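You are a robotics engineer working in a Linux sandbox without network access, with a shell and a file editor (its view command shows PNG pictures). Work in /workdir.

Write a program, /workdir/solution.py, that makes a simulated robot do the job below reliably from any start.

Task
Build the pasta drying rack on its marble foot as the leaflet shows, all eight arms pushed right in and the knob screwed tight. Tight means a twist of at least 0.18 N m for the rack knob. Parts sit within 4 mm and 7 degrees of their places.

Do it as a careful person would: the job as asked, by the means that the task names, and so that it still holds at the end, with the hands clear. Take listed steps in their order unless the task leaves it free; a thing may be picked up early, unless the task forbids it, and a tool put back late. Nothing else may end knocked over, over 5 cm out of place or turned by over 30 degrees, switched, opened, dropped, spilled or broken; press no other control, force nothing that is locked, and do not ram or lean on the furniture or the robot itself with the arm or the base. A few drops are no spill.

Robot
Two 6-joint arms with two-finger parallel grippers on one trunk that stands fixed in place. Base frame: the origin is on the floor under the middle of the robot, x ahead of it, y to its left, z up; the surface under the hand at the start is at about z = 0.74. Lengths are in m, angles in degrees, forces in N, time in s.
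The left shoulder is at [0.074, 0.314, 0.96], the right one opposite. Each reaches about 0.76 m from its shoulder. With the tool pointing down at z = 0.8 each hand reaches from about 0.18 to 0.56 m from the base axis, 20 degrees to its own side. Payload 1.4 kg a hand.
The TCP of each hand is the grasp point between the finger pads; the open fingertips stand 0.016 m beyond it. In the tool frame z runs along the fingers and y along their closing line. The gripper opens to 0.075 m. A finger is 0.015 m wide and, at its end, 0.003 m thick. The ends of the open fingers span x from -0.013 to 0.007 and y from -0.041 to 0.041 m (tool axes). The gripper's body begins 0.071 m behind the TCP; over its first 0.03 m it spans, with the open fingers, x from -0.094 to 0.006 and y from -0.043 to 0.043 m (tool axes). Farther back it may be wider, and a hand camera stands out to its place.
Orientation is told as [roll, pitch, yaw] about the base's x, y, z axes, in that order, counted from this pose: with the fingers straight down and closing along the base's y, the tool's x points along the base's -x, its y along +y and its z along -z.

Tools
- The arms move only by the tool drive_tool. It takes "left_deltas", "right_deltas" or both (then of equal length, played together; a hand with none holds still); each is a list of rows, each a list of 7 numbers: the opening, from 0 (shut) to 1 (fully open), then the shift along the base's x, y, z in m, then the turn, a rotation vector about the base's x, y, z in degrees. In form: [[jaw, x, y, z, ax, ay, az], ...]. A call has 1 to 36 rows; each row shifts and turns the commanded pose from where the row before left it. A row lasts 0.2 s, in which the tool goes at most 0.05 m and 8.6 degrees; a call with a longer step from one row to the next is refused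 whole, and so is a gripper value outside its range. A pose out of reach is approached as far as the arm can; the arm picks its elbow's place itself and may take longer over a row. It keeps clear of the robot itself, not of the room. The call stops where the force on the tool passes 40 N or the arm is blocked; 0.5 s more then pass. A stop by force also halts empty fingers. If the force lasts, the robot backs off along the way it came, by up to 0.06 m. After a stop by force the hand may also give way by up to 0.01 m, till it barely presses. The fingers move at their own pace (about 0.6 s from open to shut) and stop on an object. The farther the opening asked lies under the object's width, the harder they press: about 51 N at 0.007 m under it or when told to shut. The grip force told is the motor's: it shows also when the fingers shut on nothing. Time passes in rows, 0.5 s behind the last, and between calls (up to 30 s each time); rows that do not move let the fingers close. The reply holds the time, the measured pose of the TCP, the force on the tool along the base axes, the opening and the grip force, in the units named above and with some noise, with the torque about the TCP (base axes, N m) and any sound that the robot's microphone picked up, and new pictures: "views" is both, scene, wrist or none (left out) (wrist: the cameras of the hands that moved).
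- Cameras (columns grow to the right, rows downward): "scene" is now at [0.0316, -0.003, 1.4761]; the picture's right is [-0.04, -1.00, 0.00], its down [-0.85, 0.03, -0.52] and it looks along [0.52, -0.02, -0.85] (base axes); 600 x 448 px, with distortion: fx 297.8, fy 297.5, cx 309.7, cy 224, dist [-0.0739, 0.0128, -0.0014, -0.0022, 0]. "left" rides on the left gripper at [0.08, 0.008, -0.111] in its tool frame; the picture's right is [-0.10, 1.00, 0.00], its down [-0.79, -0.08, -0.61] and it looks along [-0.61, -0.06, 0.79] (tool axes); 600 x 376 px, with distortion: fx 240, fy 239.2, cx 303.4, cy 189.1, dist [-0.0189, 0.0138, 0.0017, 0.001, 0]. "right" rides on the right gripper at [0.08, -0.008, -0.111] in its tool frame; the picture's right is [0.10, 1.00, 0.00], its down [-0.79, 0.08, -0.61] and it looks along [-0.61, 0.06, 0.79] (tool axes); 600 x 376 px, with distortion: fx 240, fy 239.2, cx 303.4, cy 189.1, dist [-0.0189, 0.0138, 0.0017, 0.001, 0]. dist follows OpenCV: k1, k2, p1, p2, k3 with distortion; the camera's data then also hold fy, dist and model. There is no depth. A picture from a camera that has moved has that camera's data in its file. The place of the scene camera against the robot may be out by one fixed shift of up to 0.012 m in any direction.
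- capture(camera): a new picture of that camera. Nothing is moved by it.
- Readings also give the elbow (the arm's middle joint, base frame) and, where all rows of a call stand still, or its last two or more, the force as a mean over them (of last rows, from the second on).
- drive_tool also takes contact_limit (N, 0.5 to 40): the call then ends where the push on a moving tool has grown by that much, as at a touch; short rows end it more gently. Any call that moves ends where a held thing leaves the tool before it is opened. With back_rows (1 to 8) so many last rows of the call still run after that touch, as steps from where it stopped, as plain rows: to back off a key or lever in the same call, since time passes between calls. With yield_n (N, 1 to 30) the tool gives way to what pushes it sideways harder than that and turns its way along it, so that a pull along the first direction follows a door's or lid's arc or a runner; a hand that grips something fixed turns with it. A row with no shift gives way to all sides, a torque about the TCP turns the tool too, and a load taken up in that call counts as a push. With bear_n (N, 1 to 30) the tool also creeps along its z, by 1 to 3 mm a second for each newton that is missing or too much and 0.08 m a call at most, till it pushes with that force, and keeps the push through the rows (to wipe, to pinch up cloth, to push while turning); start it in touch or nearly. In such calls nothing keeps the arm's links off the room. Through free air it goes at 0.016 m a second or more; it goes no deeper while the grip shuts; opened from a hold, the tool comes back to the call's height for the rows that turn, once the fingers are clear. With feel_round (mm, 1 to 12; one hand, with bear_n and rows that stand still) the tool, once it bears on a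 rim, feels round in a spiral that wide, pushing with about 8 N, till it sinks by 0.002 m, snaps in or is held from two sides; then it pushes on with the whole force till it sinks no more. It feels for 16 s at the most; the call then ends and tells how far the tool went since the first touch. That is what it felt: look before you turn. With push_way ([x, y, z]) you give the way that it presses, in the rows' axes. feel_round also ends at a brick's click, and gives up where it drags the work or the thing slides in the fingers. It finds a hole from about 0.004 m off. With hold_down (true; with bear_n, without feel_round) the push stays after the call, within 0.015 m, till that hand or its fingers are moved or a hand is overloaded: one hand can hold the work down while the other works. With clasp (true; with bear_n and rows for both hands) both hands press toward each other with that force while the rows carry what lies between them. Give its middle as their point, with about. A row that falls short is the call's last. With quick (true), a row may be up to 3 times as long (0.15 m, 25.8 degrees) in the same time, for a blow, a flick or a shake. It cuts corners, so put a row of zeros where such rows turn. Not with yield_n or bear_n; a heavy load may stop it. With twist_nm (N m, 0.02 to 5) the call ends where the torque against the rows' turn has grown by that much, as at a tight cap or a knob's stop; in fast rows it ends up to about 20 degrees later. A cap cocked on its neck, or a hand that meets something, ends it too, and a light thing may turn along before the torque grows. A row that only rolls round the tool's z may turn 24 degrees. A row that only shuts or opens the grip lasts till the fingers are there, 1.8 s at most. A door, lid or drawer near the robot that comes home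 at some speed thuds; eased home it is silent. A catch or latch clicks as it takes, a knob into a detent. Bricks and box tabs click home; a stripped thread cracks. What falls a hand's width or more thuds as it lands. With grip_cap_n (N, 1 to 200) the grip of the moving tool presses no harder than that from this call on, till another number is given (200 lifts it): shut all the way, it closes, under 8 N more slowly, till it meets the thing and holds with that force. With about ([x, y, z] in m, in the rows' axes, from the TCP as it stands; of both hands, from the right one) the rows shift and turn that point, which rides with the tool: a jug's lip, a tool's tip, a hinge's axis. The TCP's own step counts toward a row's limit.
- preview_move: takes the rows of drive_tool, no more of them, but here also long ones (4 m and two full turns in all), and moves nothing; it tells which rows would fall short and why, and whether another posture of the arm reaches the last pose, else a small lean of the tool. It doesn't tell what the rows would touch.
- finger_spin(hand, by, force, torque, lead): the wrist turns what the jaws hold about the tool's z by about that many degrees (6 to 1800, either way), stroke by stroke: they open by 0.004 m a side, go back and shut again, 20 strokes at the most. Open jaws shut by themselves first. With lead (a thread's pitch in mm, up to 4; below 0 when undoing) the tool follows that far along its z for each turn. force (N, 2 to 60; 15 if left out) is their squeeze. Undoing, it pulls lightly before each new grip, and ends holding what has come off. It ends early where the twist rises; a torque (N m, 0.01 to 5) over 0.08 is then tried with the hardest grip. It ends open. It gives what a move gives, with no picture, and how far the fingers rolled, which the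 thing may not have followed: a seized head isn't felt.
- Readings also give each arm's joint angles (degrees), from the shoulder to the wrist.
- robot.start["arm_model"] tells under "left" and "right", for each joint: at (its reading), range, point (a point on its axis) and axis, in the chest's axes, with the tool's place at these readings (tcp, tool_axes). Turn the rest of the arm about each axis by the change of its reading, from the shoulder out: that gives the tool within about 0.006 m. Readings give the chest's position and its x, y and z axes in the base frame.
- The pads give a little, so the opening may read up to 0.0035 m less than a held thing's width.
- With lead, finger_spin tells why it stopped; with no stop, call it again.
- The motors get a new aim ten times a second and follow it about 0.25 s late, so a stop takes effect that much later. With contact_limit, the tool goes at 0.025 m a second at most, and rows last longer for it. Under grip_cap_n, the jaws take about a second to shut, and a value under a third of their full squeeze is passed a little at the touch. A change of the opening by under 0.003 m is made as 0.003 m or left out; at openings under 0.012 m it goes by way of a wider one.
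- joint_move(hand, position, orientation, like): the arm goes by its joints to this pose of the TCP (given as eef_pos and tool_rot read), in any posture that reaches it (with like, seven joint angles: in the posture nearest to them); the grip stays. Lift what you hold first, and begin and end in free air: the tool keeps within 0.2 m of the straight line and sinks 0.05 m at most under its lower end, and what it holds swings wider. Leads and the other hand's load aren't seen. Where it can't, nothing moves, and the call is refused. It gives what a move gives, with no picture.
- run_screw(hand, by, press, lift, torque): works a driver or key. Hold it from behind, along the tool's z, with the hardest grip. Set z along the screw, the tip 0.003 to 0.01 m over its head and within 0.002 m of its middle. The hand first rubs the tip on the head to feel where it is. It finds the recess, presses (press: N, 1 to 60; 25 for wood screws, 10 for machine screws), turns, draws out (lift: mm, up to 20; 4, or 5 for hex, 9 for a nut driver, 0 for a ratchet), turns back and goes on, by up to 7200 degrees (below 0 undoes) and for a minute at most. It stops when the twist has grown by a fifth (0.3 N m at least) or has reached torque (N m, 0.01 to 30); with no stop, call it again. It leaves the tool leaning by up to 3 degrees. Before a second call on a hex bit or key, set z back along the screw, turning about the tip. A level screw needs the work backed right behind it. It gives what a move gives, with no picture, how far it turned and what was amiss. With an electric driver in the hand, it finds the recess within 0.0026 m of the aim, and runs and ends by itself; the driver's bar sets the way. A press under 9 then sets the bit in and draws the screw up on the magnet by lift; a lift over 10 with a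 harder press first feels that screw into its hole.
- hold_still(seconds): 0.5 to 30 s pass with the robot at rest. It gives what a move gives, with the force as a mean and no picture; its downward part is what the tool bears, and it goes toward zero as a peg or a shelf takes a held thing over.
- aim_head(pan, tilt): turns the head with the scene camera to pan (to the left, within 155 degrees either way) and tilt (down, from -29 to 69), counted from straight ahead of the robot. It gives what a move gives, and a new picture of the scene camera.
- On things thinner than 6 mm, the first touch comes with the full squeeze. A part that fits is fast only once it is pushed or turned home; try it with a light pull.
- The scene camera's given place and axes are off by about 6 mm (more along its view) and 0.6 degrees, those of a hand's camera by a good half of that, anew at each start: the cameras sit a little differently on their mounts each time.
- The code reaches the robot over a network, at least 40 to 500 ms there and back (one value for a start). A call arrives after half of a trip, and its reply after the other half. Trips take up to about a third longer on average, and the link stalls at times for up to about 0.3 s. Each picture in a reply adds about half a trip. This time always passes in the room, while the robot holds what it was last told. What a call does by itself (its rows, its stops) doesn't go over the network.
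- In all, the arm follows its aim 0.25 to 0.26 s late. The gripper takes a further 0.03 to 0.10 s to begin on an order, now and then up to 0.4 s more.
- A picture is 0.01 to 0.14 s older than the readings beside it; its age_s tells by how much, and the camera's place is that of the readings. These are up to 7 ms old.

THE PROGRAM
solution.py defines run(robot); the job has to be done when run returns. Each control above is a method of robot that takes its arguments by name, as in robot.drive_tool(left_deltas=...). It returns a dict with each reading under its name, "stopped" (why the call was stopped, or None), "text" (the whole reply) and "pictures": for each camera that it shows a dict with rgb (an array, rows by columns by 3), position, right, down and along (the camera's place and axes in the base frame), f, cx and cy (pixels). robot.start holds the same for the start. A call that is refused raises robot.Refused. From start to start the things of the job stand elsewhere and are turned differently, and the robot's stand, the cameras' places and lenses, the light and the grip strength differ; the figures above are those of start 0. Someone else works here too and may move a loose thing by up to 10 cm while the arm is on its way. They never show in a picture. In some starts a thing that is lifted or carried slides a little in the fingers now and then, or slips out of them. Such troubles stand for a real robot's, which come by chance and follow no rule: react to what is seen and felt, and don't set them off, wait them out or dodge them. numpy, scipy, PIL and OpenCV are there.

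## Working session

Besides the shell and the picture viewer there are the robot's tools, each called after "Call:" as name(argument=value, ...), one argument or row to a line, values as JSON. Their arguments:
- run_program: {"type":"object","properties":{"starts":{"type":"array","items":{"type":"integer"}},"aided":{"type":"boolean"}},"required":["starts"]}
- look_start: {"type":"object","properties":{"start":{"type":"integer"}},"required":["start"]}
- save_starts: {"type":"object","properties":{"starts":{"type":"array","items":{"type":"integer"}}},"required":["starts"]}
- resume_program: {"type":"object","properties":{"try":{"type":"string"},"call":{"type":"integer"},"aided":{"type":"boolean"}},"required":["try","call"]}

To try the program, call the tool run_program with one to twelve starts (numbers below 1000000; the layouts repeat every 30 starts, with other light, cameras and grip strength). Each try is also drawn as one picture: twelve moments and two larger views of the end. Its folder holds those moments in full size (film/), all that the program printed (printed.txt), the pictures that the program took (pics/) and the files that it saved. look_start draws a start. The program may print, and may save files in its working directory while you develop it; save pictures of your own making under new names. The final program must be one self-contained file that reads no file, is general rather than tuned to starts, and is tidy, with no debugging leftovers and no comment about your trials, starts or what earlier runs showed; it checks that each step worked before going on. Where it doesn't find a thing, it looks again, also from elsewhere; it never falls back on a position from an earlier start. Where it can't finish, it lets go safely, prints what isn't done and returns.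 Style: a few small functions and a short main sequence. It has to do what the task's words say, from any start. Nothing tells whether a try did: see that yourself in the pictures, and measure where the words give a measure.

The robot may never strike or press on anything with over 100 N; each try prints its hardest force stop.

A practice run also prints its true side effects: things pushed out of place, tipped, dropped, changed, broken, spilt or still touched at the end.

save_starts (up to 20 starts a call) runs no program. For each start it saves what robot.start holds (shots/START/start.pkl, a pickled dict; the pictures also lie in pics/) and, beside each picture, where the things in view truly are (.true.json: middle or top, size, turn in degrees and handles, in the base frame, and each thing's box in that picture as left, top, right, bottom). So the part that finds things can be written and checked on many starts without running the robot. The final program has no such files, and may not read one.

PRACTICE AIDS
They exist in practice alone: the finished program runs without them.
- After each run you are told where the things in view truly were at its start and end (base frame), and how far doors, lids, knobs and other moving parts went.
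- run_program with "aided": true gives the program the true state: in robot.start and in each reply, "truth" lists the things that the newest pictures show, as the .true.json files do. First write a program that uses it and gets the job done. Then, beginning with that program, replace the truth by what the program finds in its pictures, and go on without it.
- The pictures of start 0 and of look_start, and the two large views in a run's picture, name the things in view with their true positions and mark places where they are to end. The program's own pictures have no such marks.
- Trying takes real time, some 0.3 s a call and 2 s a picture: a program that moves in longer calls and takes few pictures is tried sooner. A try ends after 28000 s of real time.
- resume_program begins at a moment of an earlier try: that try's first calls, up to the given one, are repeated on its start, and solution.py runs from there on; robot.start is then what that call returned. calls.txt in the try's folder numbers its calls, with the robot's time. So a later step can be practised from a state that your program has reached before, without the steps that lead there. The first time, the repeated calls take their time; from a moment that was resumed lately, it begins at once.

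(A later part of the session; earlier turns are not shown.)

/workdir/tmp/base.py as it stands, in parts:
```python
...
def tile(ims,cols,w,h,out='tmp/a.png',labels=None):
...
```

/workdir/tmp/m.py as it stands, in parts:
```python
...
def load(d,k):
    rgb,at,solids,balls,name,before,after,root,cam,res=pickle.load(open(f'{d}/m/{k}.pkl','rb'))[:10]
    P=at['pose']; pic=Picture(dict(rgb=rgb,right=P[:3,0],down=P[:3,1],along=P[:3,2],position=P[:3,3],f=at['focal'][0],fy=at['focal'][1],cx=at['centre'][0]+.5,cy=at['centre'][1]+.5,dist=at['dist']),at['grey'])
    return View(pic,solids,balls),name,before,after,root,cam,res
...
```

Call:
run_program(
  starts=[1033,1034,1035,1036,1040,1041,1042,1043,1044,1045,1047,1049],
  aided=false,
)

```text
start 1033: the program ran to its end; ended at 1341 s after 777 calls; force stops 0; side effects: none; picture: runs/040_start1033/film.png
truly, at the start (base frame, m): marble foot middle [0.552, -0.186, 0.766], turned -93.0 degrees; rack post middle [0.457, -0.346, 0.772], turned -90.0 degrees; light hub middle [0.597, -0.477, 0.763], turned 45.0 degrees; rack arm middle [0.323, 0.178, 0.764], turned -94.0 degrees; rack arm middle [0.358, 0.176, 0.764], turned -94.0 degrees; rack arm middle [0.398, 0.173, 0.764], turned -94.0 degrees; rack arm middle [0.436, 0.171, 0.764], turned -94.0 degrees; dark hub middle [0.463, -0.407, 0.763], turned 98.0 degrees; rack arm middle [0.474, 0.168, 0.764], turned -94.0 degrees; rack arm middle [0.512, 0.165, 0.764], turned -94.0 degrees; rack arm middle [0.55, 0.163, 0.764], turned -94.0 degrees; rack arm middle [0.588, 0.16, 0.764], turned -94.0 degrees; wooden spacer middle [0.334, -0.495, 0.768], turned 126.0 degrees; wooden washer middle [0.418, -0.481, 0.76], turned 90.0 degrees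; rack knob middle [0.28, -0.441, 0.759], turned 37.0 degrees; hub board middle [0.458, -0.421, 0.753], turned -90.0 degrees
truly, at the end (base frame, m): marble foot middle [0.447, -0.115, 0.766], turned 158.0 degrees; rack post middle [0.447, -0.115, 0.906], turned 157.0 degrees; light hub middle [0.447, -0.115, 0.942], turned -113.0 degrees; rack arm middle [0.532, -0.152, 0.939], turned 157.0 degrees; rack arm middle [0.413, -0.202, 0.939], turned 69.0 degrees; rack arm middle [0.361, -0.081, 0.939], turned -21.0 degrees; rack arm middle [0.483, -0.03, 0.939], turned -113.0 degrees; dark hub middle [0.447, -0.115, 1.012], turned -20.0 degrees; rack arm middle [0.53, -0.074, 1.009], turned -153.0 degrees; rack arm middle [0.487, -0.198, 1.009], turned 116.0 degrees; rack arm middle [0.364, -0.156, 1.009], turned 27.0 degrees; rack arm middle [0.409, -0.031, 1.009], turned -66.0 degrees; wooden spacer middle [0.447, -0.116, 0.977], turned 78.0 degrees; wooden washer middle [0.447, -0.115, 1.031], turned -143.0 degrees; rack knob middle [0.447, -0.115, 1.05], turned 177.0 degrees; hub board middle [0.458, -0.421, 0.753], turned -90.0 degrees
The rack is built: all eight arms are in and the knob is tight.

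start 1034: the program ran to its end; ended at 1451 s after 778 calls; force stops 0; side effects: none; picture: runs/040_start1034/film.png
truly, at the start (base frame, m): marble foot middle [0.549, -0.127, 0.766], turned -73.0 degrees; rack post middle [0.44, -0.289, 0.772], turned -94.0 degrees; light hub middle [0.619, -0.476, 0.759], turned 4.0 degrees; rack arm middle [0.309, 0.231, 0.764], turned -82.0 degrees; rack arm middle [0.345, 0.236, 0.764], turned -82.0 degrees; rack arm middle [0.385, 0.241, 0.764], turned -82.0 degrees; rack arm middle [0.422, 0.246, 0.764], turned -82.0 degrees; dark hub middle [0.32, -0.347, 0.763], turned -27.0 degrees; rack arm middle [0.46, 0.252, 0.764], turned -82.0 degrees; rack arm middle [0.497, 0.257, 0.764], turned -82.0 degrees; rack arm middle [0.535, 0.262, 0.764], turned -82.0 degrees; rack arm middle [0.573, 0.267, 0.764], turned -82.0 degrees; wooden spacer middle [0.488, -0.365, 0.768], turned 157.0 degrees; wooden washer middle [0.392, -0.421, 0.76], turned 86.0 degrees; rack knob middle [0.292, -0.439, 0.763], turned -109.0 degrees; hub board middle [0.436, -0.364, 0.753], turned -94.0 degrees
truly, at the end (base frame, m): marble foot middle [0.457, -0.046, 0.766], turned 164.0 degrees; rack post middle [0.457, -0.046, 0.906], turned 164.0 degrees; light hub middle [0.457, -0.047, 0.942], turned -105.0 degrees; rack arm middle [0.547, -0.071, 0.939], turned 165.0 degrees; rack arm middle [0.436, -0.137, 0.939], turned 77.0 degrees; rack arm middle [0.369, -0.022, 0.939], turned -16.0 degrees; rack arm middle [0.481, 0.043, 0.939], turned -105.0 degrees; dark hub middle [0.457, -0.046, 1.012], turned -14.0 degrees; rack arm middle [0.536, 0.003, 1.009], turned -148.0 degrees; rack arm middle [0.507, -0.124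, 1.009], turned 123.0 degrees; rack arm middle [0.38, -0.097, 1.009], turned 34.0 degrees; rack arm middle [0.409, 0.033, 1.009], turned -58.0 degrees; wooden spacer middle [0.458, -0.046, 0.977], turned 58.0 degrees; wooden washer middle [0.457, -0.046, 1.031], turned 164.0 degrees; rack knob middle [0.457, -0.046, 1.05], turned 23.0 degrees; hub board middle [0.436, -0.364, 0.753], turned -94.0 degrees
The rack is built: all eight arms are in and the knob is tight.

start 1035: the program ran to its end; ended at 1388 s after 839 calls; force stops 0; side effects: none; picture: runs/040_start1035/film.png
truly, at the start (base frame, m): marble foot middle [0.516, -0.114, 0.766], turned -74.0 degrees; rack post middle [0.48, -0.36, 0.772], turned -86.0 degrees; light hub middle [0.62, -0.51, 0.763], turned 25.0 degrees; rack arm middle [0.362, 0.249, 0.764], turned -95.0 degrees; rack arm middle [0.398, 0.246, 0.764], turned -95.0 degrees; rack arm middle [0.438, 0.242, 0.764], turned -95.0 degrees; rack arm middle [0.476, 0.239, 0.764], turned -95.0 degrees; dark hub middle [0.528, -0.513, 0.763], turned 105.0 degrees; rack arm middle [0.513, 0.236, 0.764], turned -95.0 degrees; rack arm middle [0.551, 0.233, 0.764], turned -95.0 degrees; rack arm middle [0.589, 0.23, 0.764], turned -95.0 degrees; rack arm middle [0.627, 0.226, 0.764], turned -95.0 degrees; wooden spacer middle [0.448, -0.415, 0.768], turned 94.0 degrees; wooden washer middle [0.45, -0.498, 0.76], turned 94.0 degrees; rack knob middle [0.353, -0.454, 0.763], turned -174.0 degrees; hub board middle [0.486, -0.435, 0.753], turned -86.0 degrees
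truly, at the end (base frame, m): marble foot middle [0.437, -0.09, 0.766], turned 162.0 degrees; rack post middle [0.437, -0.09, 0.906], turned 161.0 degrees; light hub middle [0.437, -0.09, 0.942], turned -109.0 degrees; rack arm middle [0.525, -0.119, 0.939], turned 163.0 degrees; rack arm middle [0.409, -0.179, 0.939], turned 73.0 degrees; rack arm middle [0.349, -0.062, 0.939], turned -18.0 degrees; rack arm middle [0.466, -0.003, 0.939], turned -109.0 degrees; dark hub middle [0.437, -0.09, 1.012], turned 73.0 degrees; rack arm middle [0.517, -0.045, 1.009], turned -150.0 degrees; rack arm middle [0.481, -0.172, 1.009], turned 119.0 degrees; rack arm middle [0.356, -0.136, 1.009], turned 30.0 degrees; rack arm middle [0.393, -0.008, 1.009], turned -62.0 degrees; wooden spacer middle [0.437, -0.09, 0.977], turned 45.0 degrees; wooden washer middle [0.437, -0.09, 1.031], turned 166.0 degrees; rack knob middle [0.437, -0.09, 1.05], turned -79.0 degrees; hub board middle [0.486, -0.435, 0.753], turned -86.0 degrees
The rack is built: all eight arms are in and the knob is tight.

start 1036: the program ran to its end; ended at 1668 s after 910 calls; force stops 0; side effects: none; picture: runs/040_start1036/film.png
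truly, at the start (base frame, m): marble foot middle [0.503, -0.001, 0.766], turned 104.0 degrees; rack post middle [0.508, -0.325, 0.772], turned -89.0 degrees; light hub middle [0.608, -0.221, 0.755], turned 52.0 degrees; rack arm middle [0.36, 0.231, 0.764], turned -91.0 degrees; rack arm middle [0.396, 0.23, 0.764], turned -91.0 degrees; rack arm middle [0.436, 0.229, 0.764], turned -91.0 degrees; rack arm middle [0.474, 0.228, 0.764], turned -91.0 degrees; dark hub middle [0.546, -0.469, 0.763], turned -89.0 degrees; rack arm middle [0.512, 0.227, 0.764], turned -91.0 degrees; rack arm middle [0.55, 0.227, 0.764], turned -91.0 degrees; rack arm middle [0.588, 0.226, 0.764], turned -91.0 degrees; rack arm middle [0.626, 0.225, 0.764], turned -91.0 degrees; wooden spacer middle [0.471, -0.398, 0.768], turned 105.0 degrees; wooden washer middle [0.471, -0.46, 0.76], turned 91.0 degrees; rack knob middle [0.389, -0.391, 0.763], turned 96.0 degrees; hub board middle [0.51, -0.4, 0.753], turned -89.0 degrees
truly, at the end (base frame, m): marble foot middle [0.455, -0.075, 0.766], turned -21.0 degrees; rack post middle [0.455, -0.075, 0.906], turned 157.0 degrees; light hub middle [0.455, -0.075, 0.942], turned -112.0 degrees; rack arm middle [0.541, -0.109, 0.939], turned 158.0 degrees; rack arm middle [0.423, -0.162, 0.939], turned 70.0 degrees; rack arm middle [0.369, -0.041, 0.939], turned -22.0 degrees; rack arm middle [0.49, 0.011, 0.939], turned -112.0 degrees; dark hub middle [0.455, -0.075, 1.012], turned 159.0 degrees; rack arm middle [0.539, -0.035, 1.009], turned -154.0 degrees; rack arm middle [0.498, -0.162, 1.007], turned 117.0 degrees; rack arm middle [0.369, -0.117, 1.008], turned 27.0 degrees; rack arm middle [0.417, 0.01, 1.009], turned -66.0 degrees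; wooden spacer middle [0.456, -0.074, 0.977], turned 137.0 degrees; wooden washer middle [0.455, -0.075, 1.031], turned 96.0 degrees; rack knob middle [0.455, -0.075, 1.05], turned 121.0 degrees; hub board middle [0.51, -0.4, 0.753], turned -89.0 degrees
The rack is built: all eight arms are in and the knob is tight.

start 1040: the program ran to its end; ended at 1408 s after 807 calls; force stops 0; side effects: none; picture: runs/040_start1040/film.png
truly, at the start (base frame, m): marble foot middle [0.511, 0.016, 0.766], turned -92.0 degrees; rack post middle [0.443, -0.335, 0.772], turned -81.0 degrees; light hub middle [0.675, -0.349, 0.755], turned -175.0 degrees; rack arm middle [0.339, 0.283, 0.764], turned -94.0 degrees; rack arm middle [0.374, 0.28, 0.764], turned -94.0 degrees; rack arm middle [0.414, 0.277, 0.764], turned -94.0 degrees; rack arm middle [0.452, 0.274, 0.764], turned -94.0 degrees; dark hub middle [0.485, -0.391, 0.763], turned 105.0 degrees; rack arm middle [0.49, 0.272, 0.764], turned -94.0 degrees; rack arm middle [0.528, 0.269, 0.764], turned -94.0 degrees; rack arm middle [0.566, 0.266, 0.764], turned -94.0 degrees; rack arm middle [0.604, 0.263, 0.764], turned -94.0 degrees; wooden spacer middle [0.368, -0.237, 0.76], turned 151.0 degrees; wooden washer middle [0.426, -0.475, 0.76], turned 99.0 degrees; rack knob middle [0.32, -0.455, 0.763], turned 13.0 degrees; hub board middle [0.456, -0.409, 0.753], turned -81.0 degrees
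truly, at the end (base frame, m): marble foot middle [0.467, -0.081, 0.766], turned 162.0 degrees; rack post middle [0.467, -0.081, 0.906], turned 162.0 degrees; light hub middle [0.467, -0.081, 0.942], turned 72.0 degrees; rack arm middle [0.555, -0.11, 0.939], turned -18.0 degrees; rack arm middle [0.439, -0.17, 0.939], turned -107.0 degrees; rack arm middle [0.38, -0.05, 0.939], turned 160.0 degrees; rack arm middle [0.495, 0.007, 0.939], turned 72.0 degrees; dark hub middle [0.467, -0.081, 1.012], turned 73.0 degrees; rack arm middle [0.548, -0.035, 1.009], turned 30.0 degrees; rack arm middle [0.512, -0.162, 1.009], turned -60.0 degrees; rack arm middle [0.387, -0.127, 1.009], turned 30.0 degrees; rack arm middle [0.424, 0.001, 1.009], turned -62.0 degrees; wooden spacer middle [0.467, -0.081, 0.977], turned 44.0 degrees; wooden washer middle [0.467, -0.081, 1.031], turned 170.0 degrees; rack knob middle [0.467, -0.081, 1.05], turned 160.0 degrees; hub board middle [0.456, -0.409, 0.753], turned -81.0 degrees
The rack is built: all eight arms are in and the knob is tight.

start 1041: the program ran to its end; ended at 1339 s after 770 calls; force stops 0; side effects: none; picture: runs/040_start1041/film.png
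truly, at the start (base frame, m): marble foot middle [0.609, 0.037, 0.766], turned -72.0 degrees; rack post middle [0.531, -0.201, 0.772], turned -89.0 degrees; light hub middle [0.681, -0.302, 0.763], turned -45.0 degrees; rack arm middle [0.418, 0.345, 0.764], turned -102.0 degrees; rack arm middle [0.453, 0.338, 0.764], turned -102.0 degrees; rack arm middle [0.492, 0.33, 0.764], turned -102.0 degrees; rack arm middle [0.529, 0.322, 0.764], turned -102.0 degrees; dark hub middle [0.569, -0.346, 0.763], turned -89.0 degrees; rack arm middle [0.566, 0.314, 0.764], turned -102.0 degrees; rack arm middle [0.604, 0.306, 0.764], turned -102.0 degrees; rack arm middle [0.641, 0.298, 0.764], turned -102.0 degrees; rack arm middle [0.678, 0.291, 0.764], turned -102.0 degrees; wooden spacer middle [0.533, -0.264, 0.768], turned -149.0 degrees; wooden washer middle [0.494, -0.337, 0.76], turned 91.0 degrees; rack knob middle [0.385, -0.304, 0.763], turned -154.0 degrees; hub board middle [0.533, -0.276, 0.753], turned -89.0 degrees
truly, at the end (base frame, m): marble foot middle [0.454, -0.021, 0.766], turned 170.0 degrees; rack post middle [0.454, -0.021, 0.906], turned 168.0 degrees; light hub middle [0.454, -0.021, 0.942], turned -102.0 degrees; rack arm middle [0.544, -0.041, 0.939], turned -12.0 degrees; rack arm middle [0.436, -0.112, 0.939], turned -101.0 degrees; rack arm middle [0.363, -0.004, 0.939], turned 169.0 degrees; rack arm middle [0.472, 0.07, 0.939], turned 79.0 degrees; dark hub middle [0.454, -0.021, 1.012], turned -102.0 degrees; rack arm middle [0.53, 0.033, 1.009], turned 36.0 degrees; rack arm middle [0.507, -0.097, 1.009], turned -55.0 degrees; rack arm middle [0.378, -0.074, 1.009], turned -144.0 degrees; rack arm middle [0.403, 0.056, 1.009],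 turned 123.0 degrees; wooden spacer middle [0.454, -0.021, 0.977], turned 139.0 degrees; wooden washer middle [0.454, -0.021, 1.031], turned 137.0 degrees; rack knob middle [0.454, -0.021, 1.05], turned -149.0 degrees
The rack is built: all eight arms are in and the knob is tight.

start 1042: the program ran to its end; ended at 1508 s after 859 calls; force stops 0; side effects: none; picture: runs/040_start1042/film.png
truly, at the start (base frame, m): marble foot middle [0.494, -0.05, 0.766], turned 89.0 degrees; rack post middle [0.445, -0.393, 0.772], turned -94.0 degrees; light hub middle [0.634, -0.273, 0.755], turned 21.0 degrees; rack arm middle [0.331, 0.232, 0.764], turned -105.0 degrees; rack arm middle [0.366, 0.223, 0.764], turned -105.0 degrees; rack arm middle [0.405, 0.212, 0.764], turned -105.0 degrees; rack arm middle [0.441, 0.202, 0.764], turned -105.0 degrees; dark hub middle [0.404, -0.456, 0.763], turned 179.0 degrees; rack arm middle [0.478, 0.192, 0.764], turned -105.0 degrees; rack arm middle [0.514, 0.182, 0.764], turned -105.0 degrees; rack arm middle [0.551, 0.172, 0.764], turned -105.0 degrees; rack arm middle [0.588, 0.161, 0.764], turned -105.0 degrees; wooden spacer middle [0.462, -0.305, 0.76], turned 28.0 degrees; wooden washer middle [0.396, -0.524, 0.76], turned 86.0 degrees; rack knob middle [0.329, -0.518, 0.763], turned 86.0 degrees; hub board middle [0.44, -0.468, 0.753], turned -94.0 degrees
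truly, at the end (base frame, m): marble foot middle [0.452, -0.128, 0.766], turned -25.0 degrees; rack post middle [0.452, -0.128, 0.906], turned 154.0 degrees; light hub middle [0.452, -0.128, 0.942], turned -25.0 degrees; rack arm middle [0.536, -0.167, 0.939], turned -25.0 degrees; rack arm middle [0.415, -0.213, 0.939], turned -114.0 degrees; rack arm middle [0.368, -0.09, 0.939], turned 156.0 degrees; rack arm middle [0.49, -0.044, 0.939], turned 66.0 degrees; dark hub middle [0.452, -0.128, 1.012], turned 66.0 degrees; rack arm middle [0.537, -0.092, 1.009], turned 23.0 degrees; rack arm middle [0.486, -0.218, 1.007], turned -69.0 degrees; rack arm middle [0.365, -0.161, 1.009], turned -159.0 degrees; rack arm middle [0.418, -0.042, 1.009], turned 112.0 degrees; wooden spacer middle [0.452, -0.128, 0.977], turned -97.0 degrees; wooden washer middle [0.452, -0.127, 1.031], turned -150.0 degrees; rack knob middle [0.452, -0.128, 1.05], turned -133.0 degrees; hub board middle [0.44, -0.468, 0.753], turned -94.0 degrees
The rack is built: all eight arms are in and the knob is tight.

start 1043: the program ran to its end; ended at 404 s after 177 calls; force stops 0; side effects: none; picture: runs/040_start1043/film.png
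truly, at the start (base frame, m): marble foot middle [0.52, 0.066, 0.766], turned -92.0 degrees; rack post middle [0.492, -0.262, 0.772], turned -92.0 degrees; light hub middle [0.734, -0.188, 0.755], turned 7.0 degrees; rack arm middle [0.4, 0.397, 0.764], turned -111.0 degrees; rack arm middle [0.434, 0.384, 0.764], turned -111.0 degrees; rack arm middle [0.471, 0.37, 0.764], turned -111.0 degrees; rack arm middle [0.507, 0.356, 0.764], turned -111.0 degrees; dark hub middle [0.523, -0.408, 0.763], turned -92.0 degrees; rack arm middle [0.542, 0.343, 0.764], turned -111.0 degrees; rack arm middle [0.578, 0.33, 0.764], turned -111.0 degrees; rack arm middle [0.613, 0.316, 0.764], turned -111.0 degrees; rack arm middle [0.649, 0.303, 0.764], turned -111.0 degrees; wooden spacer middle [0.498, -0.188, 0.76], turned 44.0 degrees; wooden washer middle [0.448, -0.396, 0.76], turned 88.0 degrees; rack knob middle [0.367, -0.417, 0.763], turned 159.0 degrees; arm board middle [0.523, 0.35, 0.751], turned -111.0 degrees
truly, at the end (base frame, m): marble foot middle [0.442, -0.129, 0.766], turned -60.0 degrees; rack post middle [0.58, -0.009, 0.754], turned 169.0 degrees; light hub middle [0.738, -0.188, 0.755], turned 7.0 degrees; rack arm middle [0.4, 0.397, 0.764], turned -111.0 degrees; rack arm middle [0.434, 0.384, 0.764], turned -111.0 degrees; rack arm middle [0.471, 0.37, 0.764], turned -111.0 degrees; rack arm middle [0.507, 0.356, 0.764], turned -111.0 degrees; dark hub middle [0.522, -0.412, 0.763], turned -91.0 degrees; rack arm middle [0.542, 0.343, 0.764], turned -111.0 degrees; rack arm middle [0.578, 0.33, 0.764], turned -111.0 degrees; rack arm middle [0.613, 0.316, 0.764], turned -111.0 degrees; rack arm middle [0.649, 0.303, 0.764], turned -111.0 degrees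; wooden spacer middle [0.508, -0.225, 0.762], turned 131.0 degrees; wooden washer middle [0.447, -0.401, 0.76], turned 90.0 degrees; rack knob middle [0.366, -0.424, 0.763], turned 160.0 degrees; hub board middle [0.488, -0.345, 0.753], turned -90.0 degrees
Stopped: the marble foot is not where it was. Not done: the light hub, the lower arms, the spacer, the dark hub, the upper arms, the washer, the knob, tightening the knob, checking the arms, the upper arms' last push, the lower arms' last push, the knob's last twist

start 1044: the program ran to its end; ended at 1431 s after 876 calls; force stops 0; side effects: none; picture: runs/040_start1044/film.png
truly, at the start (base frame, m): marble foot middle [0.545, -0.059, 0.766], turned -51.0 degrees; rack post middle [0.515, -0.375, 0.772], turned -95.0 degrees; light hub middle [0.65, -0.521, 0.763], turned 151.0 degrees; rack arm middle [0.383, 0.22, 0.764], turned -93.0 degrees; rack arm middle [0.418, 0.218, 0.764], turned -93.0 degrees; rack arm middle [0.458, 0.216, 0.764], turned -93.0 degrees; rack arm middle [0.496, 0.213, 0.764], turned -93.0 degrees; dark hub middle [0.539, -0.523, 0.763], turned -95.0 degrees; rack arm middle [0.534, 0.211, 0.764], turned -93.0 degrees; rack arm middle [0.572, 0.209, 0.764], turned -93.0 degrees; rack arm middle [0.61, 0.207, 0.764], turned -93.0 degrees; rack arm middle [0.648, 0.205, 0.764], turned -93.0 degrees; wooden spacer middle [0.562, -0.288, 0.76], turned -143.0 degrees; wooden washer middle [0.465, -0.507, 0.76], turned 85.0 degrees; rack knob middle [0.37, -0.493, 0.763], turned -17.0 degrees; arm board middle [0.514, 0.212, 0.751], turned -93.0 degrees
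truly, at the end (base frame, m): marble foot middle [0.451, -0.107, 0.766], turned -19.0 degrees; rack post middle [0.451, -0.106, 0.906], turned -21.0 degrees; light hub middle [0.452, -0.106, 0.942], turned -111.0 degrees; rack arm middle [0.365, -0.072, 0.939], turned -21.0 degrees; rack arm middle [0.484, -0.019, 0.939], turned -110.0 degrees; rack arm middle [0.538, -0.138, 0.939], turned 160.0 degrees; rack arm middle [0.419, -0.193, 0.939], turned 69.0 degrees; dark hub middle [0.451, -0.107, 1.012], turned -16.0 degrees; rack arm middle [0.371, -0.153, 1.009], turned 30.0 degrees; rack arm middle [0.408, -0.019, 1.006], turned -64.0 degrees; rack arm middle [0.531, -0.059, 1.009], turned -149.0 degrees; rack arm middle [0.498, -0.186, 1.009], turned 121.0 degrees; wooden spacer middle [0.451, -0.106, 0.977], turned -42.0 degrees; wooden washer middle [0.452, -0.106, 1.031], turned 10.0 degrees; rack knob middle [0.451, -0.106, 1.05], turned -109.0 degrees; hub board middle [0.509, -0.45, 0.753], turned -95.0 degrees
The rack is built: all eight arms are in and the knob is tight.

start 1045: the program ran to its end; ended at 1285 s after 775 calls; force stops 0; side effects: none; picture: runs/040_start1045/film.png
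truly, at the start (base frame, m): marble foot middle [0.594, -0.13, 0.766], turned -85.0 degrees; rack post middle [0.487, -0.305, 0.772], turned -91.0 degrees; light hub middle [0.739, -0.361, 0.755], turned 133.0 degrees; rack arm middle [0.369, 0.17, 0.764], turned -92.0 degrees; rack arm middle [0.405, 0.168, 0.764], turned -92.0 degrees; rack arm middle [0.445, 0.167, 0.764], turned -92.0 degrees; rack arm middle [0.483, 0.165, 0.764], turned -92.0 degrees; dark hub middle [0.52, -0.45, 0.763], turned -91.0 degrees; rack arm middle [0.521, 0.163, 0.764], turned -92.0 degrees; rack arm middle [0.559, 0.162, 0.764], turned -92.0 degrees; rack arm middle [0.597, 0.16, 0.764], turned -92.0 degrees; rack arm middle [0.635, 0.158, 0.764], turned -92.0 degrees; wooden spacer middle [0.523, -0.364, 0.768], turned 4.0 degrees; wooden washer middle [0.445, -0.439, 0.76], turned 89.0 degrees; rack knob middle [0.364, -0.469, 0.763], turned -68.0 degrees; hub board middle [0.486, -0.38, 0.753], turned -91.0 degrees
truly, at the end (base frame, m): marble foot middle [0.446, -0.105, 0.766], turned 161.0 degrees; rack post middle [0.447, -0.104, 0.906], turned 160.0 degrees; light hub middle [0.446, -0.105, 0.942], turned 70.0 degrees; rack arm middle [0.533, -0.137, 0.939], turned 159.0 degrees; rack arm middle [0.415, -0.192, 0.939], turned 70.0 degrees; rack arm middle [0.359, -0.073, 0.939], turned -20.0 degrees; rack arm middle [0.478, -0.018, 0.939], turned -110.0 degrees; dark hub middle [0.447, -0.105, 1.012], turned -109.0 degrees; rack arm middle [0.529, -0.062, 1.009], turned -152.0 degrees; rack arm middle [0.485, -0.189, 1.009], turned 114.0 degrees; rack arm middle [0.363, -0.144, 1.009], turned 25.0 degrees; rack arm middle [0.407, -0.021, 1.009], turned -65.0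 degrees; wooden spacer middle [0.446, -0.105, 0.977], turned 17.0 degrees; wooden washer middle [0.447, -0.105, 1.031], turned 127.0 degrees; rack knob middle [0.447, -0.104, 1.05], turned 57.0 degrees; hub board middle [0.486, -0.38, 0.753], turned -91.0 degrees
The rack is built: all eight arms are in and the knob is tight.

start 1047: the program ran to its end; ended at 1276 s after 748 calls; force stops 0; side effects: none; picture: runs/040_start1047/film.png
truly, at the start (base frame, m): marble foot middle [0.522, -0.04, 0.766], turned -63.0 degrees; rack post middle [0.5, -0.255, 0.772], turned -90.0 degrees; light hub middle [0.733, -0.21, 0.755], turned -160.0 degrees; rack arm middle [0.372, 0.258, 0.764], turned -75.0 degrees; rack arm middle [0.407, 0.268, 0.764], turned -75.0 degrees; rack arm middle [0.445, 0.278, 0.764], turned -75.0 degrees; rack arm middle [0.482, 0.288, 0.764], turned -75.0 degrees; dark hub middle [0.535, -0.4, 0.763], turned -90.0 degrees; rack arm middle [0.519, 0.298, 0.764], turned -75.0 degrees; rack arm middle [0.555, 0.308, 0.764], turned -75.0 degrees; rack arm middle [0.592, 0.317, 0.764], turned -75.0 degrees; rack arm middle [0.629, 0.327, 0.764], turned -75.0 degrees; wooden spacer middle [0.37, -0.425, 0.768], turned 173.0 degrees; wooden washer middle [0.46, -0.39, 0.76], turned 90.0 degrees; rack knob middle [0.337, -0.195, 0.755], turned -53.0 degrees; hub board middle [0.5, -0.33, 0.753], turned -90.0 degrees
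truly, at the end (base frame, m): marble foot middle [0.456, -0.034, 0.766], turned 168.0 degrees; rack post middle [0.456, -0.034, 0.906], turned 166.0 degrees; light hub middle [0.456, -0.035, 0.942], turned 76.0 degrees; rack arm middle [0.546, -0.058, 0.939], turned 166.0 degrees; rack arm middle [0.436, -0.125, 0.939], turned 78.0 degrees; rack arm middle [0.366, -0.013, 0.939], turned -13.0 degrees; rack arm middle [0.479, 0.055, 0.939], turned -105.0 degrees; dark hub middle [0.456, -0.034, 1.012], turned -102.0 degrees; rack arm middle [0.533, 0.018, 1.009], turned -145.0 degrees; rack arm middle [0.509, -0.111, 1.009], turned 125.0 degrees; rack arm middle [0.378, -0.083, 1.009], turned 31.0 degrees; rack arm middle [0.406, 0.043, 1.009], turned -57.0 degrees; wooden spacer middle [0.457, -0.035, 0.977], turned 102.0 degrees; wooden washer middle [0.457, -0.035, 1.031], turned 108.0 degrees; rack knob middle [0.456, -0.034, 1.05], turned -48.0 degrees
The rack is built: all eight arms are in and the knob is tight.

start 1049: the program ran to its end; ended at 1254 s after 756 calls; force stops 0; side effects: none; picture: runs/040_start1049/film.png
truly, at the start (base frame, m): marble foot middle [0.525, -0.11, 0.766], turned -63.0 degrees; rack post middle [0.429, -0.36, 0.772], turned -90.0 degrees; light hub middle [0.708, -0.339, 0.755], turned 160.0 degrees; rack arm middle [0.316, 0.122, 0.764], turned -87.0 degrees; rack arm middle [0.352, 0.124, 0.764], turned -87.0 degrees; rack arm middle [0.392, 0.125, 0.764], turned -87.0 degrees; rack arm middle [0.43, 0.127, 0.764], turned -87.0 degrees; dark hub middle [0.493, -0.29, 0.755], turned 178.0 degrees; rack arm middle [0.468, 0.129, 0.764], turned -87.0 degrees; rack arm middle [0.506,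 0.13, 0.764], turned -87.0 degrees; rack arm middle [0.544, 0.132, 0.764], turned -87.0 degrees; rack arm middle [0.582, 0.134, 0.764], turned -87.0 degrees; wooden spacer middle [0.493, -0.418, 0.768], turned 172.0 degrees; wooden washer middle [0.389, -0.495, 0.76], turned 90.0 degrees; rack knob middle [0.3, -0.431, 0.763], turned 135.0 degrees; hub board middle [0.429, -0.435, 0.753], turned -90.0 degrees
truly, at the end (base frame, m): marble foot middle [0.457, -0.124, 0.766], turned 158.0 degrees; rack post middle [0.457, -0.124, 0.906], turned 157.0 degrees; light hub middle [0.457, -0.124, 0.942], turned 66.0 degrees; rack arm middle [0.542, -0.163, 0.939], turned 156.0 degrees; rack arm middle [0.421, -0.21, 0.939], turned 67.0 degrees; rack arm middle [0.372, -0.088, 0.939], turned -23.0 degrees; rack arm middle [0.496, -0.04, 0.939], turned -114.0 degrees; dark hub middle [0.457, -0.124, 1.012], turned 68.0 degrees; rack arm middle [0.542, -0.086, 1.009], turned -155.0 degrees; rack arm middle [0.495, -0.209, 1.009], turned 114.0 degrees; rack arm middle [0.373, -0.162, 1.009], turned 25.0 degrees; rack arm middle [0.421, -0.039, 1.009], turned -66.0 degrees; wooden spacer middle [0.458, -0.124, 0.977], turned 118.0 degrees; wooden washer middle [0.457, -0.124, 1.031], turned -144.0 degrees; rack knob middle [0.457, -0.124, 1.05], turned -103.0 degrees; hub board middle [0.429, -0.435, 0.753], turned -90.0 degrees
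The rack is built: all eight arms are in and the knob is tight.
```

```bash
cd /workdir && ls runs/040_start1036 runs/040_start1036/pics | head -30; cat runs/040_start1036/printed.txt; head -5 runs/040_start1036/calls.txt; tail -70 runs/040_start1036/calls.txt | cut -c1-170
```

```text
runs/040_start1036:
calls.txt
film
film.png
pics
printed.txt
solution.py

runs/040_start1036/pics:
000_left.json
000_left.png
000_right.json
000_right.png
000_scene.json
000_scene.png
004_scene.json
004_scene.png
008_left.json
008_left.png
011_left.json
011_left.png
013_left.json
013_left.png
016_left.json
016_left.png
019_left.json
019_left.png
022_left.json
022_left.png
029_right.json
The rack is built: all eight arms are in and the knob is tight.
1 3.2 s drive_tool
2 7.2 s drive_tool
3 8.6 s aim_head
4 20.4 s drive_tool
5 21.8 s drive_tool
841 1499.2 s capture
842 1500.9 s drive_tool
843 1502.6 s drive_tool
844 1508.0 s drive_tool
845 1509.2 s drive_tool
846 1513.5 s drive_tool
847 1513.8 s capture
848 1515.2 s drive_tool
849 1520.7 s drive_tool
850 1521.9 s drive_tool
851 1526.1 s drive_tool
852 1526.4 s capture
853 1528.4 s drive_tool
854 1533.9 s drive_tool
855 1535.0 s drive_tool
856 1539.2 s drive_tool
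857 1539.5 s capture
858 1541.0 s drive_tool
859 1546.5 s drive_tool
860 1547.8 s drive_tool
861 1552.0 s drive_tool
862 1552.3 s capture
863 1554.0 s drive_tool
864 1555.2 s drive_tool
865 1560.6 s drive_tool
866 1561.8 s drive_tool
867 1566.1 s drive_tool
868 1566.4 s capture
869 1567.8 s drive_tool
870 1573.3 s drive_tool
871 1574.3 s drive_tool
872 1578.5 s drive_tool
873 1578.8 s capture
874 1580.3 s drive_tool
875 1585.7 s drive_tool
876 1586.9 s drive_tool
877 1591.2 s drive_tool
878 1591.5 s capture
879 1593.2 s drive_tool
880 1594.8 s drive_tool
881 1600.3 s drive_tool
882 1601.5 s drive_tool
883 1605.7 s drive_tool
884 1606.0 s capture
885 1607.9 s drive_tool
886 1613.3 s drive_tool
887 1614.6 s drive_tool
888 1618.8 s drive_tool
889 1619.1 s capture
890 1620.8 s drive_tool
891 1622.0 s drive_tool
892 1627.4 s drive_tool
893 1628.4 s drive_tool
894 1632.6 s drive_tool
895 1632.9 s capture
896 1634.3 s drive_tool
897 1638.2 s drive_tool
898 1639.4 s drive_tool
899 1643.6 s drive_tool
900 1644.0 s capture
901 1645.5 s drive_tool
902 1646.9 s drive_tool
903 1648.3 s drive_tool
904 1650.3 s drive_tool
905 1650.6 s capture
906 1651.1 s capture
907 1659.5 s drive_tool
908 1660.5 s drive_tool
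909 1667.5 s drive_tool
910 1667.9 s capture
```

View /workdir/runs/040_start1043/film.png

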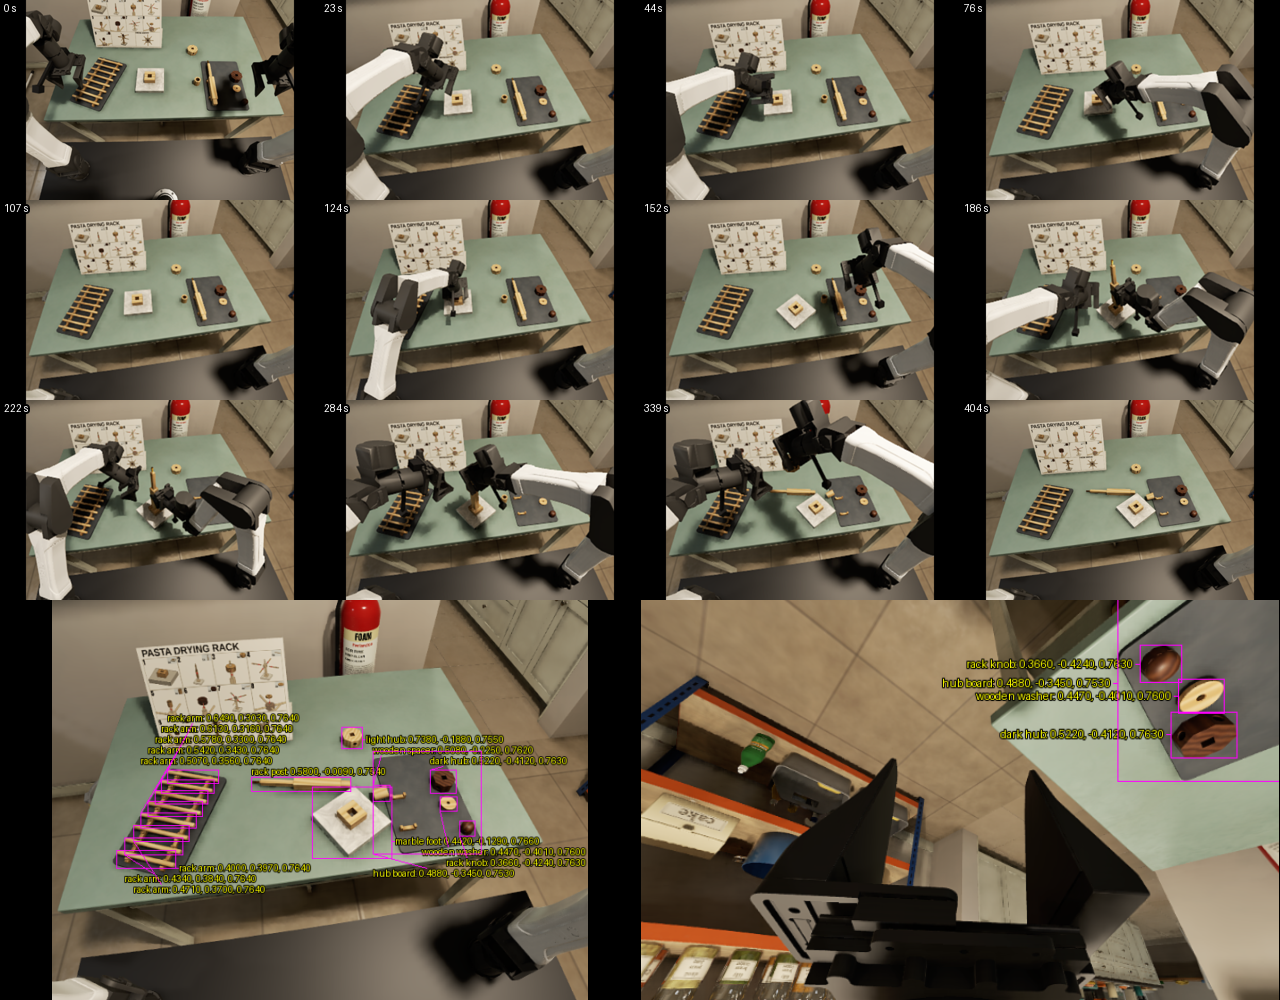

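```bash
cd /workdir && sed -n 100,177p runs/040_start1043/calls.txt | tr '\n' ';'; ls runs/040_start1043/film runs/040_start1043/pics | grep -v json | tr '\n' ' '; cat tmp/base.py
```

```text
100 255.4 s drive_tool;101 255.6 s capture;102 261.3 s drive_tool;103 267.4 s drive_tool;104 267.6 s capture;105 268.0 s capture;106 269.5 s drive_tool;107 270.8 s drive_tool;108 271.0 s capture;109 271.4 s capture;110 272.9 s drive_tool;111 274.1 s drive_tool;112 274.4 s capture;113 274.8 s capture;114 276.5 s drive_tool;115 284.0 s drive_tool;116 284.1 s capture;117 286.4 s drive_tool;118 292.4 s drive_tool;119 293.7 s drive_tool;120 294.1 s capture;121 294.4 s capture;122 296.5 s drive_tool;123 297.9 s drive_tool;124 298.1 s capture;125 298.5 s capture;126 304.8 s drive_tool;127 306.9 s drive_tool;128 308.1 s drive_tool;129 310.0 s drive_tool;130 312.8 s drive_tool;131 313.0 s capture;132 316.8 s drive_tool;133 317.1 s capture;134 318.9 s drive_tool;135 319.1 s capture;136 320.9 s drive_tool;137 322.2 s drive_tool;138 324.0 s drive_tool;139 326.6 s drive_tool;140 326.8 s capture;141 332.4 s drive_tool;142 333.7 s drive_tool;143 333.9 s capture;144 334.3 s capture;145 335.8 s drive_tool;146 337.1 s drive_tool;147 337.3 s capture;148 337.7 s capture;149 339.2 s drive_tool;150 340.5 s drive_tool;151 340.7 s capture;152 341.1 s capture;153 347.7 s drive_tool;154 349.9 s drive_tool;155 351.0 s drive_tool;156 352.9 s drive_tool;157 355.2 s drive_tool;158 355.4 s capture;159 359.3 s drive_tool;160 359.6 s capture;161 361.4 s drive_tool;162 361.6 s capture;163 363.4 s drive_tool;164 364.7 s drive_tool;165 366.3 s drive_tool;166 368.8 s drive_tool;167 369.0 s capture;168 374.6 s drive_tool;169 377.2 s drive_tool;170 377.4 s capture;171 377.7 s capture;172 385.7 s drive_tool;173 392.1 s drive_tool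;174 394.2 s drive_tool;175 395.3 s drive_tool;176 397.2 s drive_tool;177 404.0 s drive_tool;runs/040_start1043/film: 00_0s.png 01_23s.png 02_44s.png 03_76s.png 04_107s.png 05_124s.png 06_152s.png 07_186s.png 08_222s.png 09_284s.png 10_339s.png 11_404s.png  runs/040_start1043/pics: 000_left.png 000_right.png 000_scene.png 004_scene.png 007_left.png 010_left.png 012_left.png 015_left.png 018_left.png 021_left.png 028_right.png 031_right.png 033_right.png 036_right.png 038_right.png 041_right.png 045_scene.png 048_left.png 050_left.png 052_left.png 057_left.png 062_left.png 068_right.png 070_right.png 072_right.png 078_right.png 085_left.png 087_left.png 092_left.png 094_left.png 099_left.png 101_left.png 105_left.png 109_left.png 110_right.png 114_right.png 116_right.png 118_right.png 126_right.png 130_left.png 131_right.png 134_left.png 135_right.png 138_left.png 139_right.png 143_left.png 147_left.png 148_right.png 151_left.png 152_right.png 159_right.png 161_right.png 163_right.png 169_right.png 172_left.png 173_right.png 176_left.png 177_right.png 181_left.png 182_right.png 188_right.png 191_right.png 193_right.png 198_right.png 201_left.png 202_right.png import sys; sys.path.insert(0,'/workdir')
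import pickle, json, time, glob
for f in sorted(glob.glob('/workdir/src/[a-z]_*.py')): exec(compile(open(f).read(),f,'exec'))
from dev import pose as rpose, q6, Kin, Rec
np.set_printoptions(precision=2,suppress=True,linewidth=200)
def tile(ims,cols,w,h,out='tmp/a.png',labels=None):
    T=[]
    for k,im in enumerate(ims):
        s=min(w/im.shape[1],h/im.shape[0]); im=cv2.resize(im,None,fx=s,fy=s,interpolation=cv2.INTER_AREA if s<1 else cv2.INTER_CUBIC)[:h,:w]
        c=np.zeros((h,w,3),np.uint8); c[:im.shape[0],:im.shape[1]]=im
        if labels: cv2.putText(c,str(labels[k]),(4,16),0,0.5,(0,255,255),1)
        T.append(c)
    while len(T)%cols: T.append(T[0]*0)
    cv2.imwrite(out,np.vstack([np.hstack(T[i:i+cols]) for i in range(0,len(T),cols)]))
def bright(pic,sc=1,gamma=0.7):
    return cv2.resize((255*(pic.rgb[:,:,::-1]/255)**gamma).astype(np.uint8),None,fx=sc,fy=sc,interpolation=cv2.INTER_CUBIC)
def draw_balls(im,pic,B,sc):
    B=moved(B,inv(pic.pose)); m=np.zeros(im.shape[:2],np.uint8)
    for b in B:
        if b[2]<b[3]+0.005 or np.abs(b[:2]/b[2]).max()>1.7: continue
        d=unit(b[:3]); u=unit(np.cross(d,X)); v=np.cross(d,u); a=np.linspace(0,6.28,16)[:,None]
        cv2.fillPoly(m,[((pic.pixels(b[:3]+b[3]*(u*np.cos(a)+v*np.sin(a)))+0.5)*sc).astype(np.int32)],1)
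    cv2.drawContours(im,cv2.findContours(m,cv2.RETR_LIST,cv2.CHAIN_APPROX_NONE)[0],-1,(0,0,255),1)
    return im
def draw_outline(im,view,shape,pose,sc):
    o=Outline(view,shape,pose,np.eye(6)*1e-3)
    if not len(o): return o.pixels
    off,sure,drop=o.offsets(2)
    for p,d,s in zip(o.pixels,off-0.84*drop,sure):
        cv2.circle(im,tuple(np.round(((p+0.5)*sc-0.5)*16).astype(int)),int(5*sc+4),(255,0,0) if abs(d)<0.8 and s>0.3 else (0,0,255),-1,cv2.LINE_AA,4)
    return o.pixels
def true_pose(t):
    T=standing(*t['centre'],t['yaw'])
    if t['name']=='rack post': T=T@frame((0,0,0),turn(X*-90))@frame(-Z*0.1415)
    if t['name']=='marble foot': T=T@frame(-Z*0.026)
    return T
import types
def load_cp(path):
    m=types.ModuleType('sol'); sys.modules['sol']=m
    for k,v in list(globals().items()):
        if isinstance(v,type): setattr(m,k,v)
    return pickle.load(open(path,'rb'))
def mm(s): return '('+' '.join('%.1f'%v for v in np.r_[np.asarray(s[:3])*1000])+(' | '+' '.join('%.1f'%v for v in s[3:]) if len(s)>3 else '')+')'
def named(cell,n): return [p for p in cell.parts if p.name==n]
```

```bash
cd /workdir && cat > tmp/t1.py <<'E'
exec(open('/workdir/tmp/base.py').read())
d='runs/040_start1043/pics/'
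N='109_left 110_right 114_right 116_right 118_right 126_right 130_left 131_right 134_left 135_right 138_left 139_right 143_left 147_left 148_right 151_left'.split()
tile([cv2.imread(d+n+'.png') for n in N],4,400,251,labels=N)
for n in N:
    j=json.load(open(d+n+'.json')); print(n,np.round(j['position'],3),np.round(j['along'],2))
E
python3 tmp/t1.py
```

```text
109_left [0.5  0.19 0.94] [-0.21 -0.96 -0.2 ]
110_right [ 0.33 -0.14  0.84] [0.63 0.56 0.54]
114_right [ 0.52 -0.24  0.87] [ 0.95  0.25 -0.18]
116_right [ 0.54 -0.23  0.81] [ 0.98  0.22 -0.04]
118_right [ 0.57 -0.23  0.79] [ 0.98  0.22 -0.04]
126_right [ 0.58 -0.23  0.82] [ 0.97  0.22 -0.04]
130_left [0.31 0.19 1.06] [ 0.52 -0.83  0.22]
131_right [ 0.35 -0.13  1.1 ] [ 0.76  0.65 -0.03]
134_left [0.31 0.19 1.06] [ 0.52 -0.83  0.22]
135_right [ 0.35 -0.13  1.08] [ 0.76  0.65 -0.05]
138_left [0.31 0.19 1.06] [ 0.52 -0.83  0.22]
139_right [ 0.35 -0.13  1.07] [ 0.76  0.65 -0.03]
143_left [0.31 0.19 1.06] [ 0.52 -0.83  0.22]
147_left [0.31 0.19 1.06] [ 0.52 -0.82  0.22]
148_right [ 0.34 -0.13  1.1 ] [ 0.76  0.65 -0.05]
151_left [0.31 0.19 1.06] [ 0.52 -0.82  0.22]
```

View /workdir/tmp/a.png

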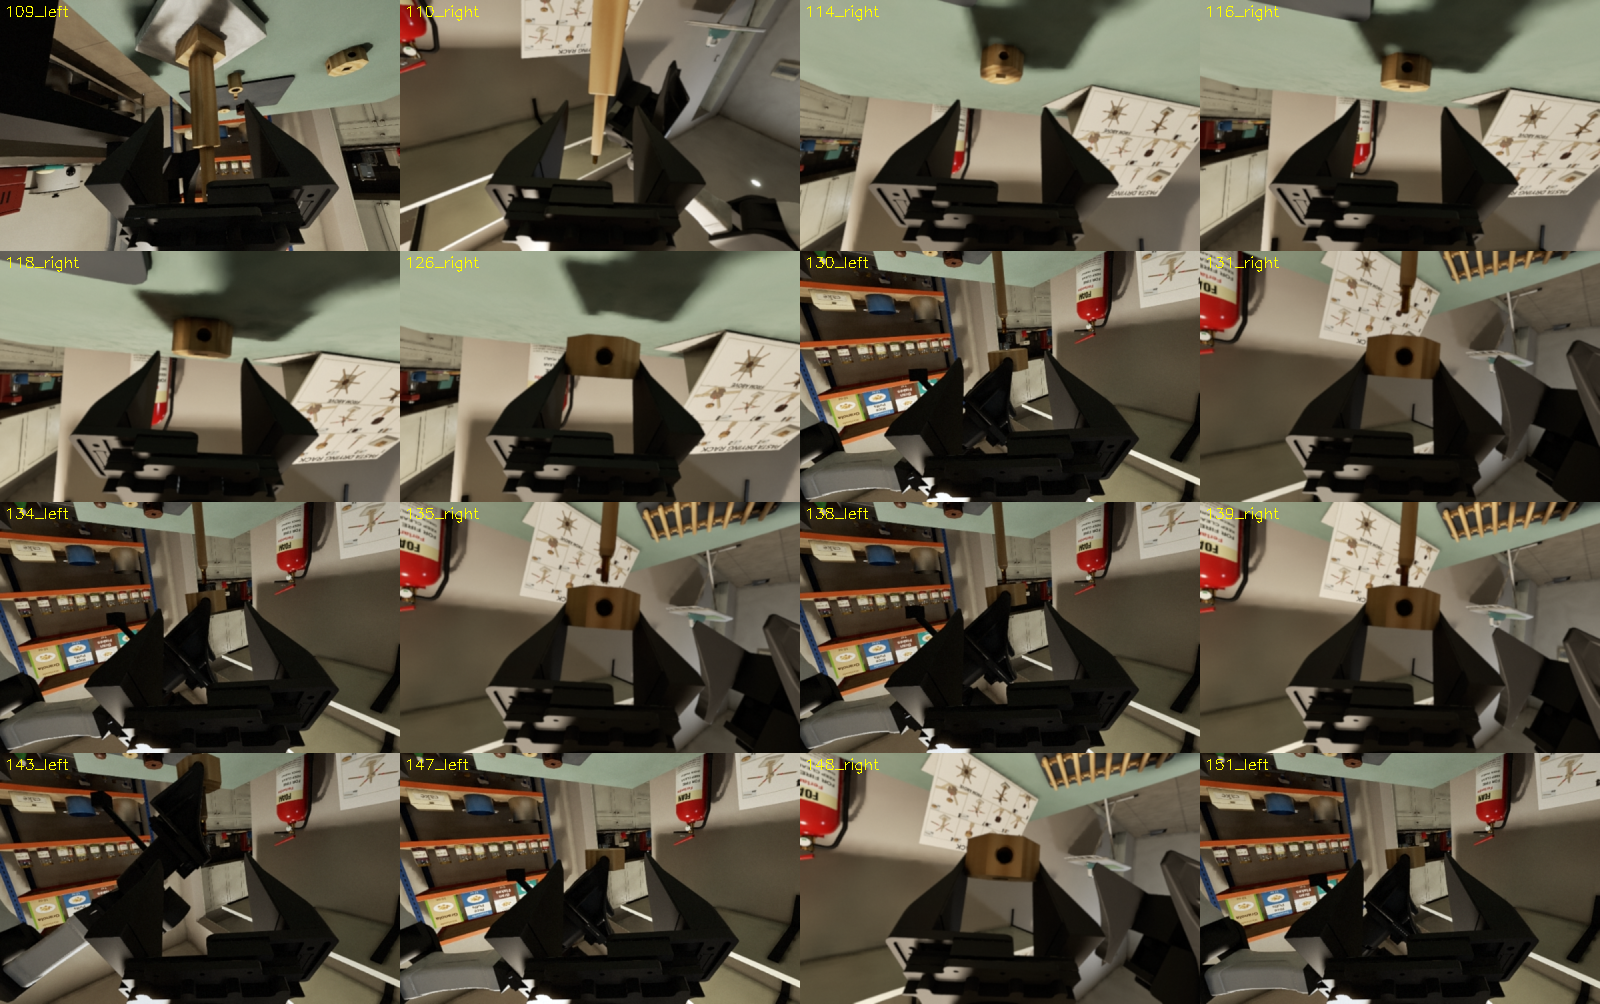

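```bash
cd /workdir && cat > tmp/t1.py <<'E'
exec(open('/workdir/tmp/base.py').read())
d='runs/040_start1043/pics/'
def g(n,box=None):
    im=cv2.imread(n); im=(255*(im/255)**0.65).astype(np.uint8)
    return im[box[1]:box[3],box[0]:box[2]] if box else im
f=cv2.imread('runs/040_start1043/film/09_284s.png'); print(f.shape)
ims=[g('runs/040_start1043/film/09_284s.png',(170,60,450,300)),g(d+'134_left.png',(220,40,400,220)),g(d+'138_left.png',(220,40,400,220)),g(d+'143_left.png',(170,0,420,220)),g(d+'135_right.png',(210,40,400,220)),g(d+'139_right.png',(210,40,400,220)),g(d+'148_right.png',(210,40,400,220)),g(d+'147_left.png',(220,40,400,220))]
tile(ims,4,400,400,labels='film284 134 138 143 135 139 148 147'.split())
E
python3 tmp/t1.py
```

```text
(400, 640, 3)
```

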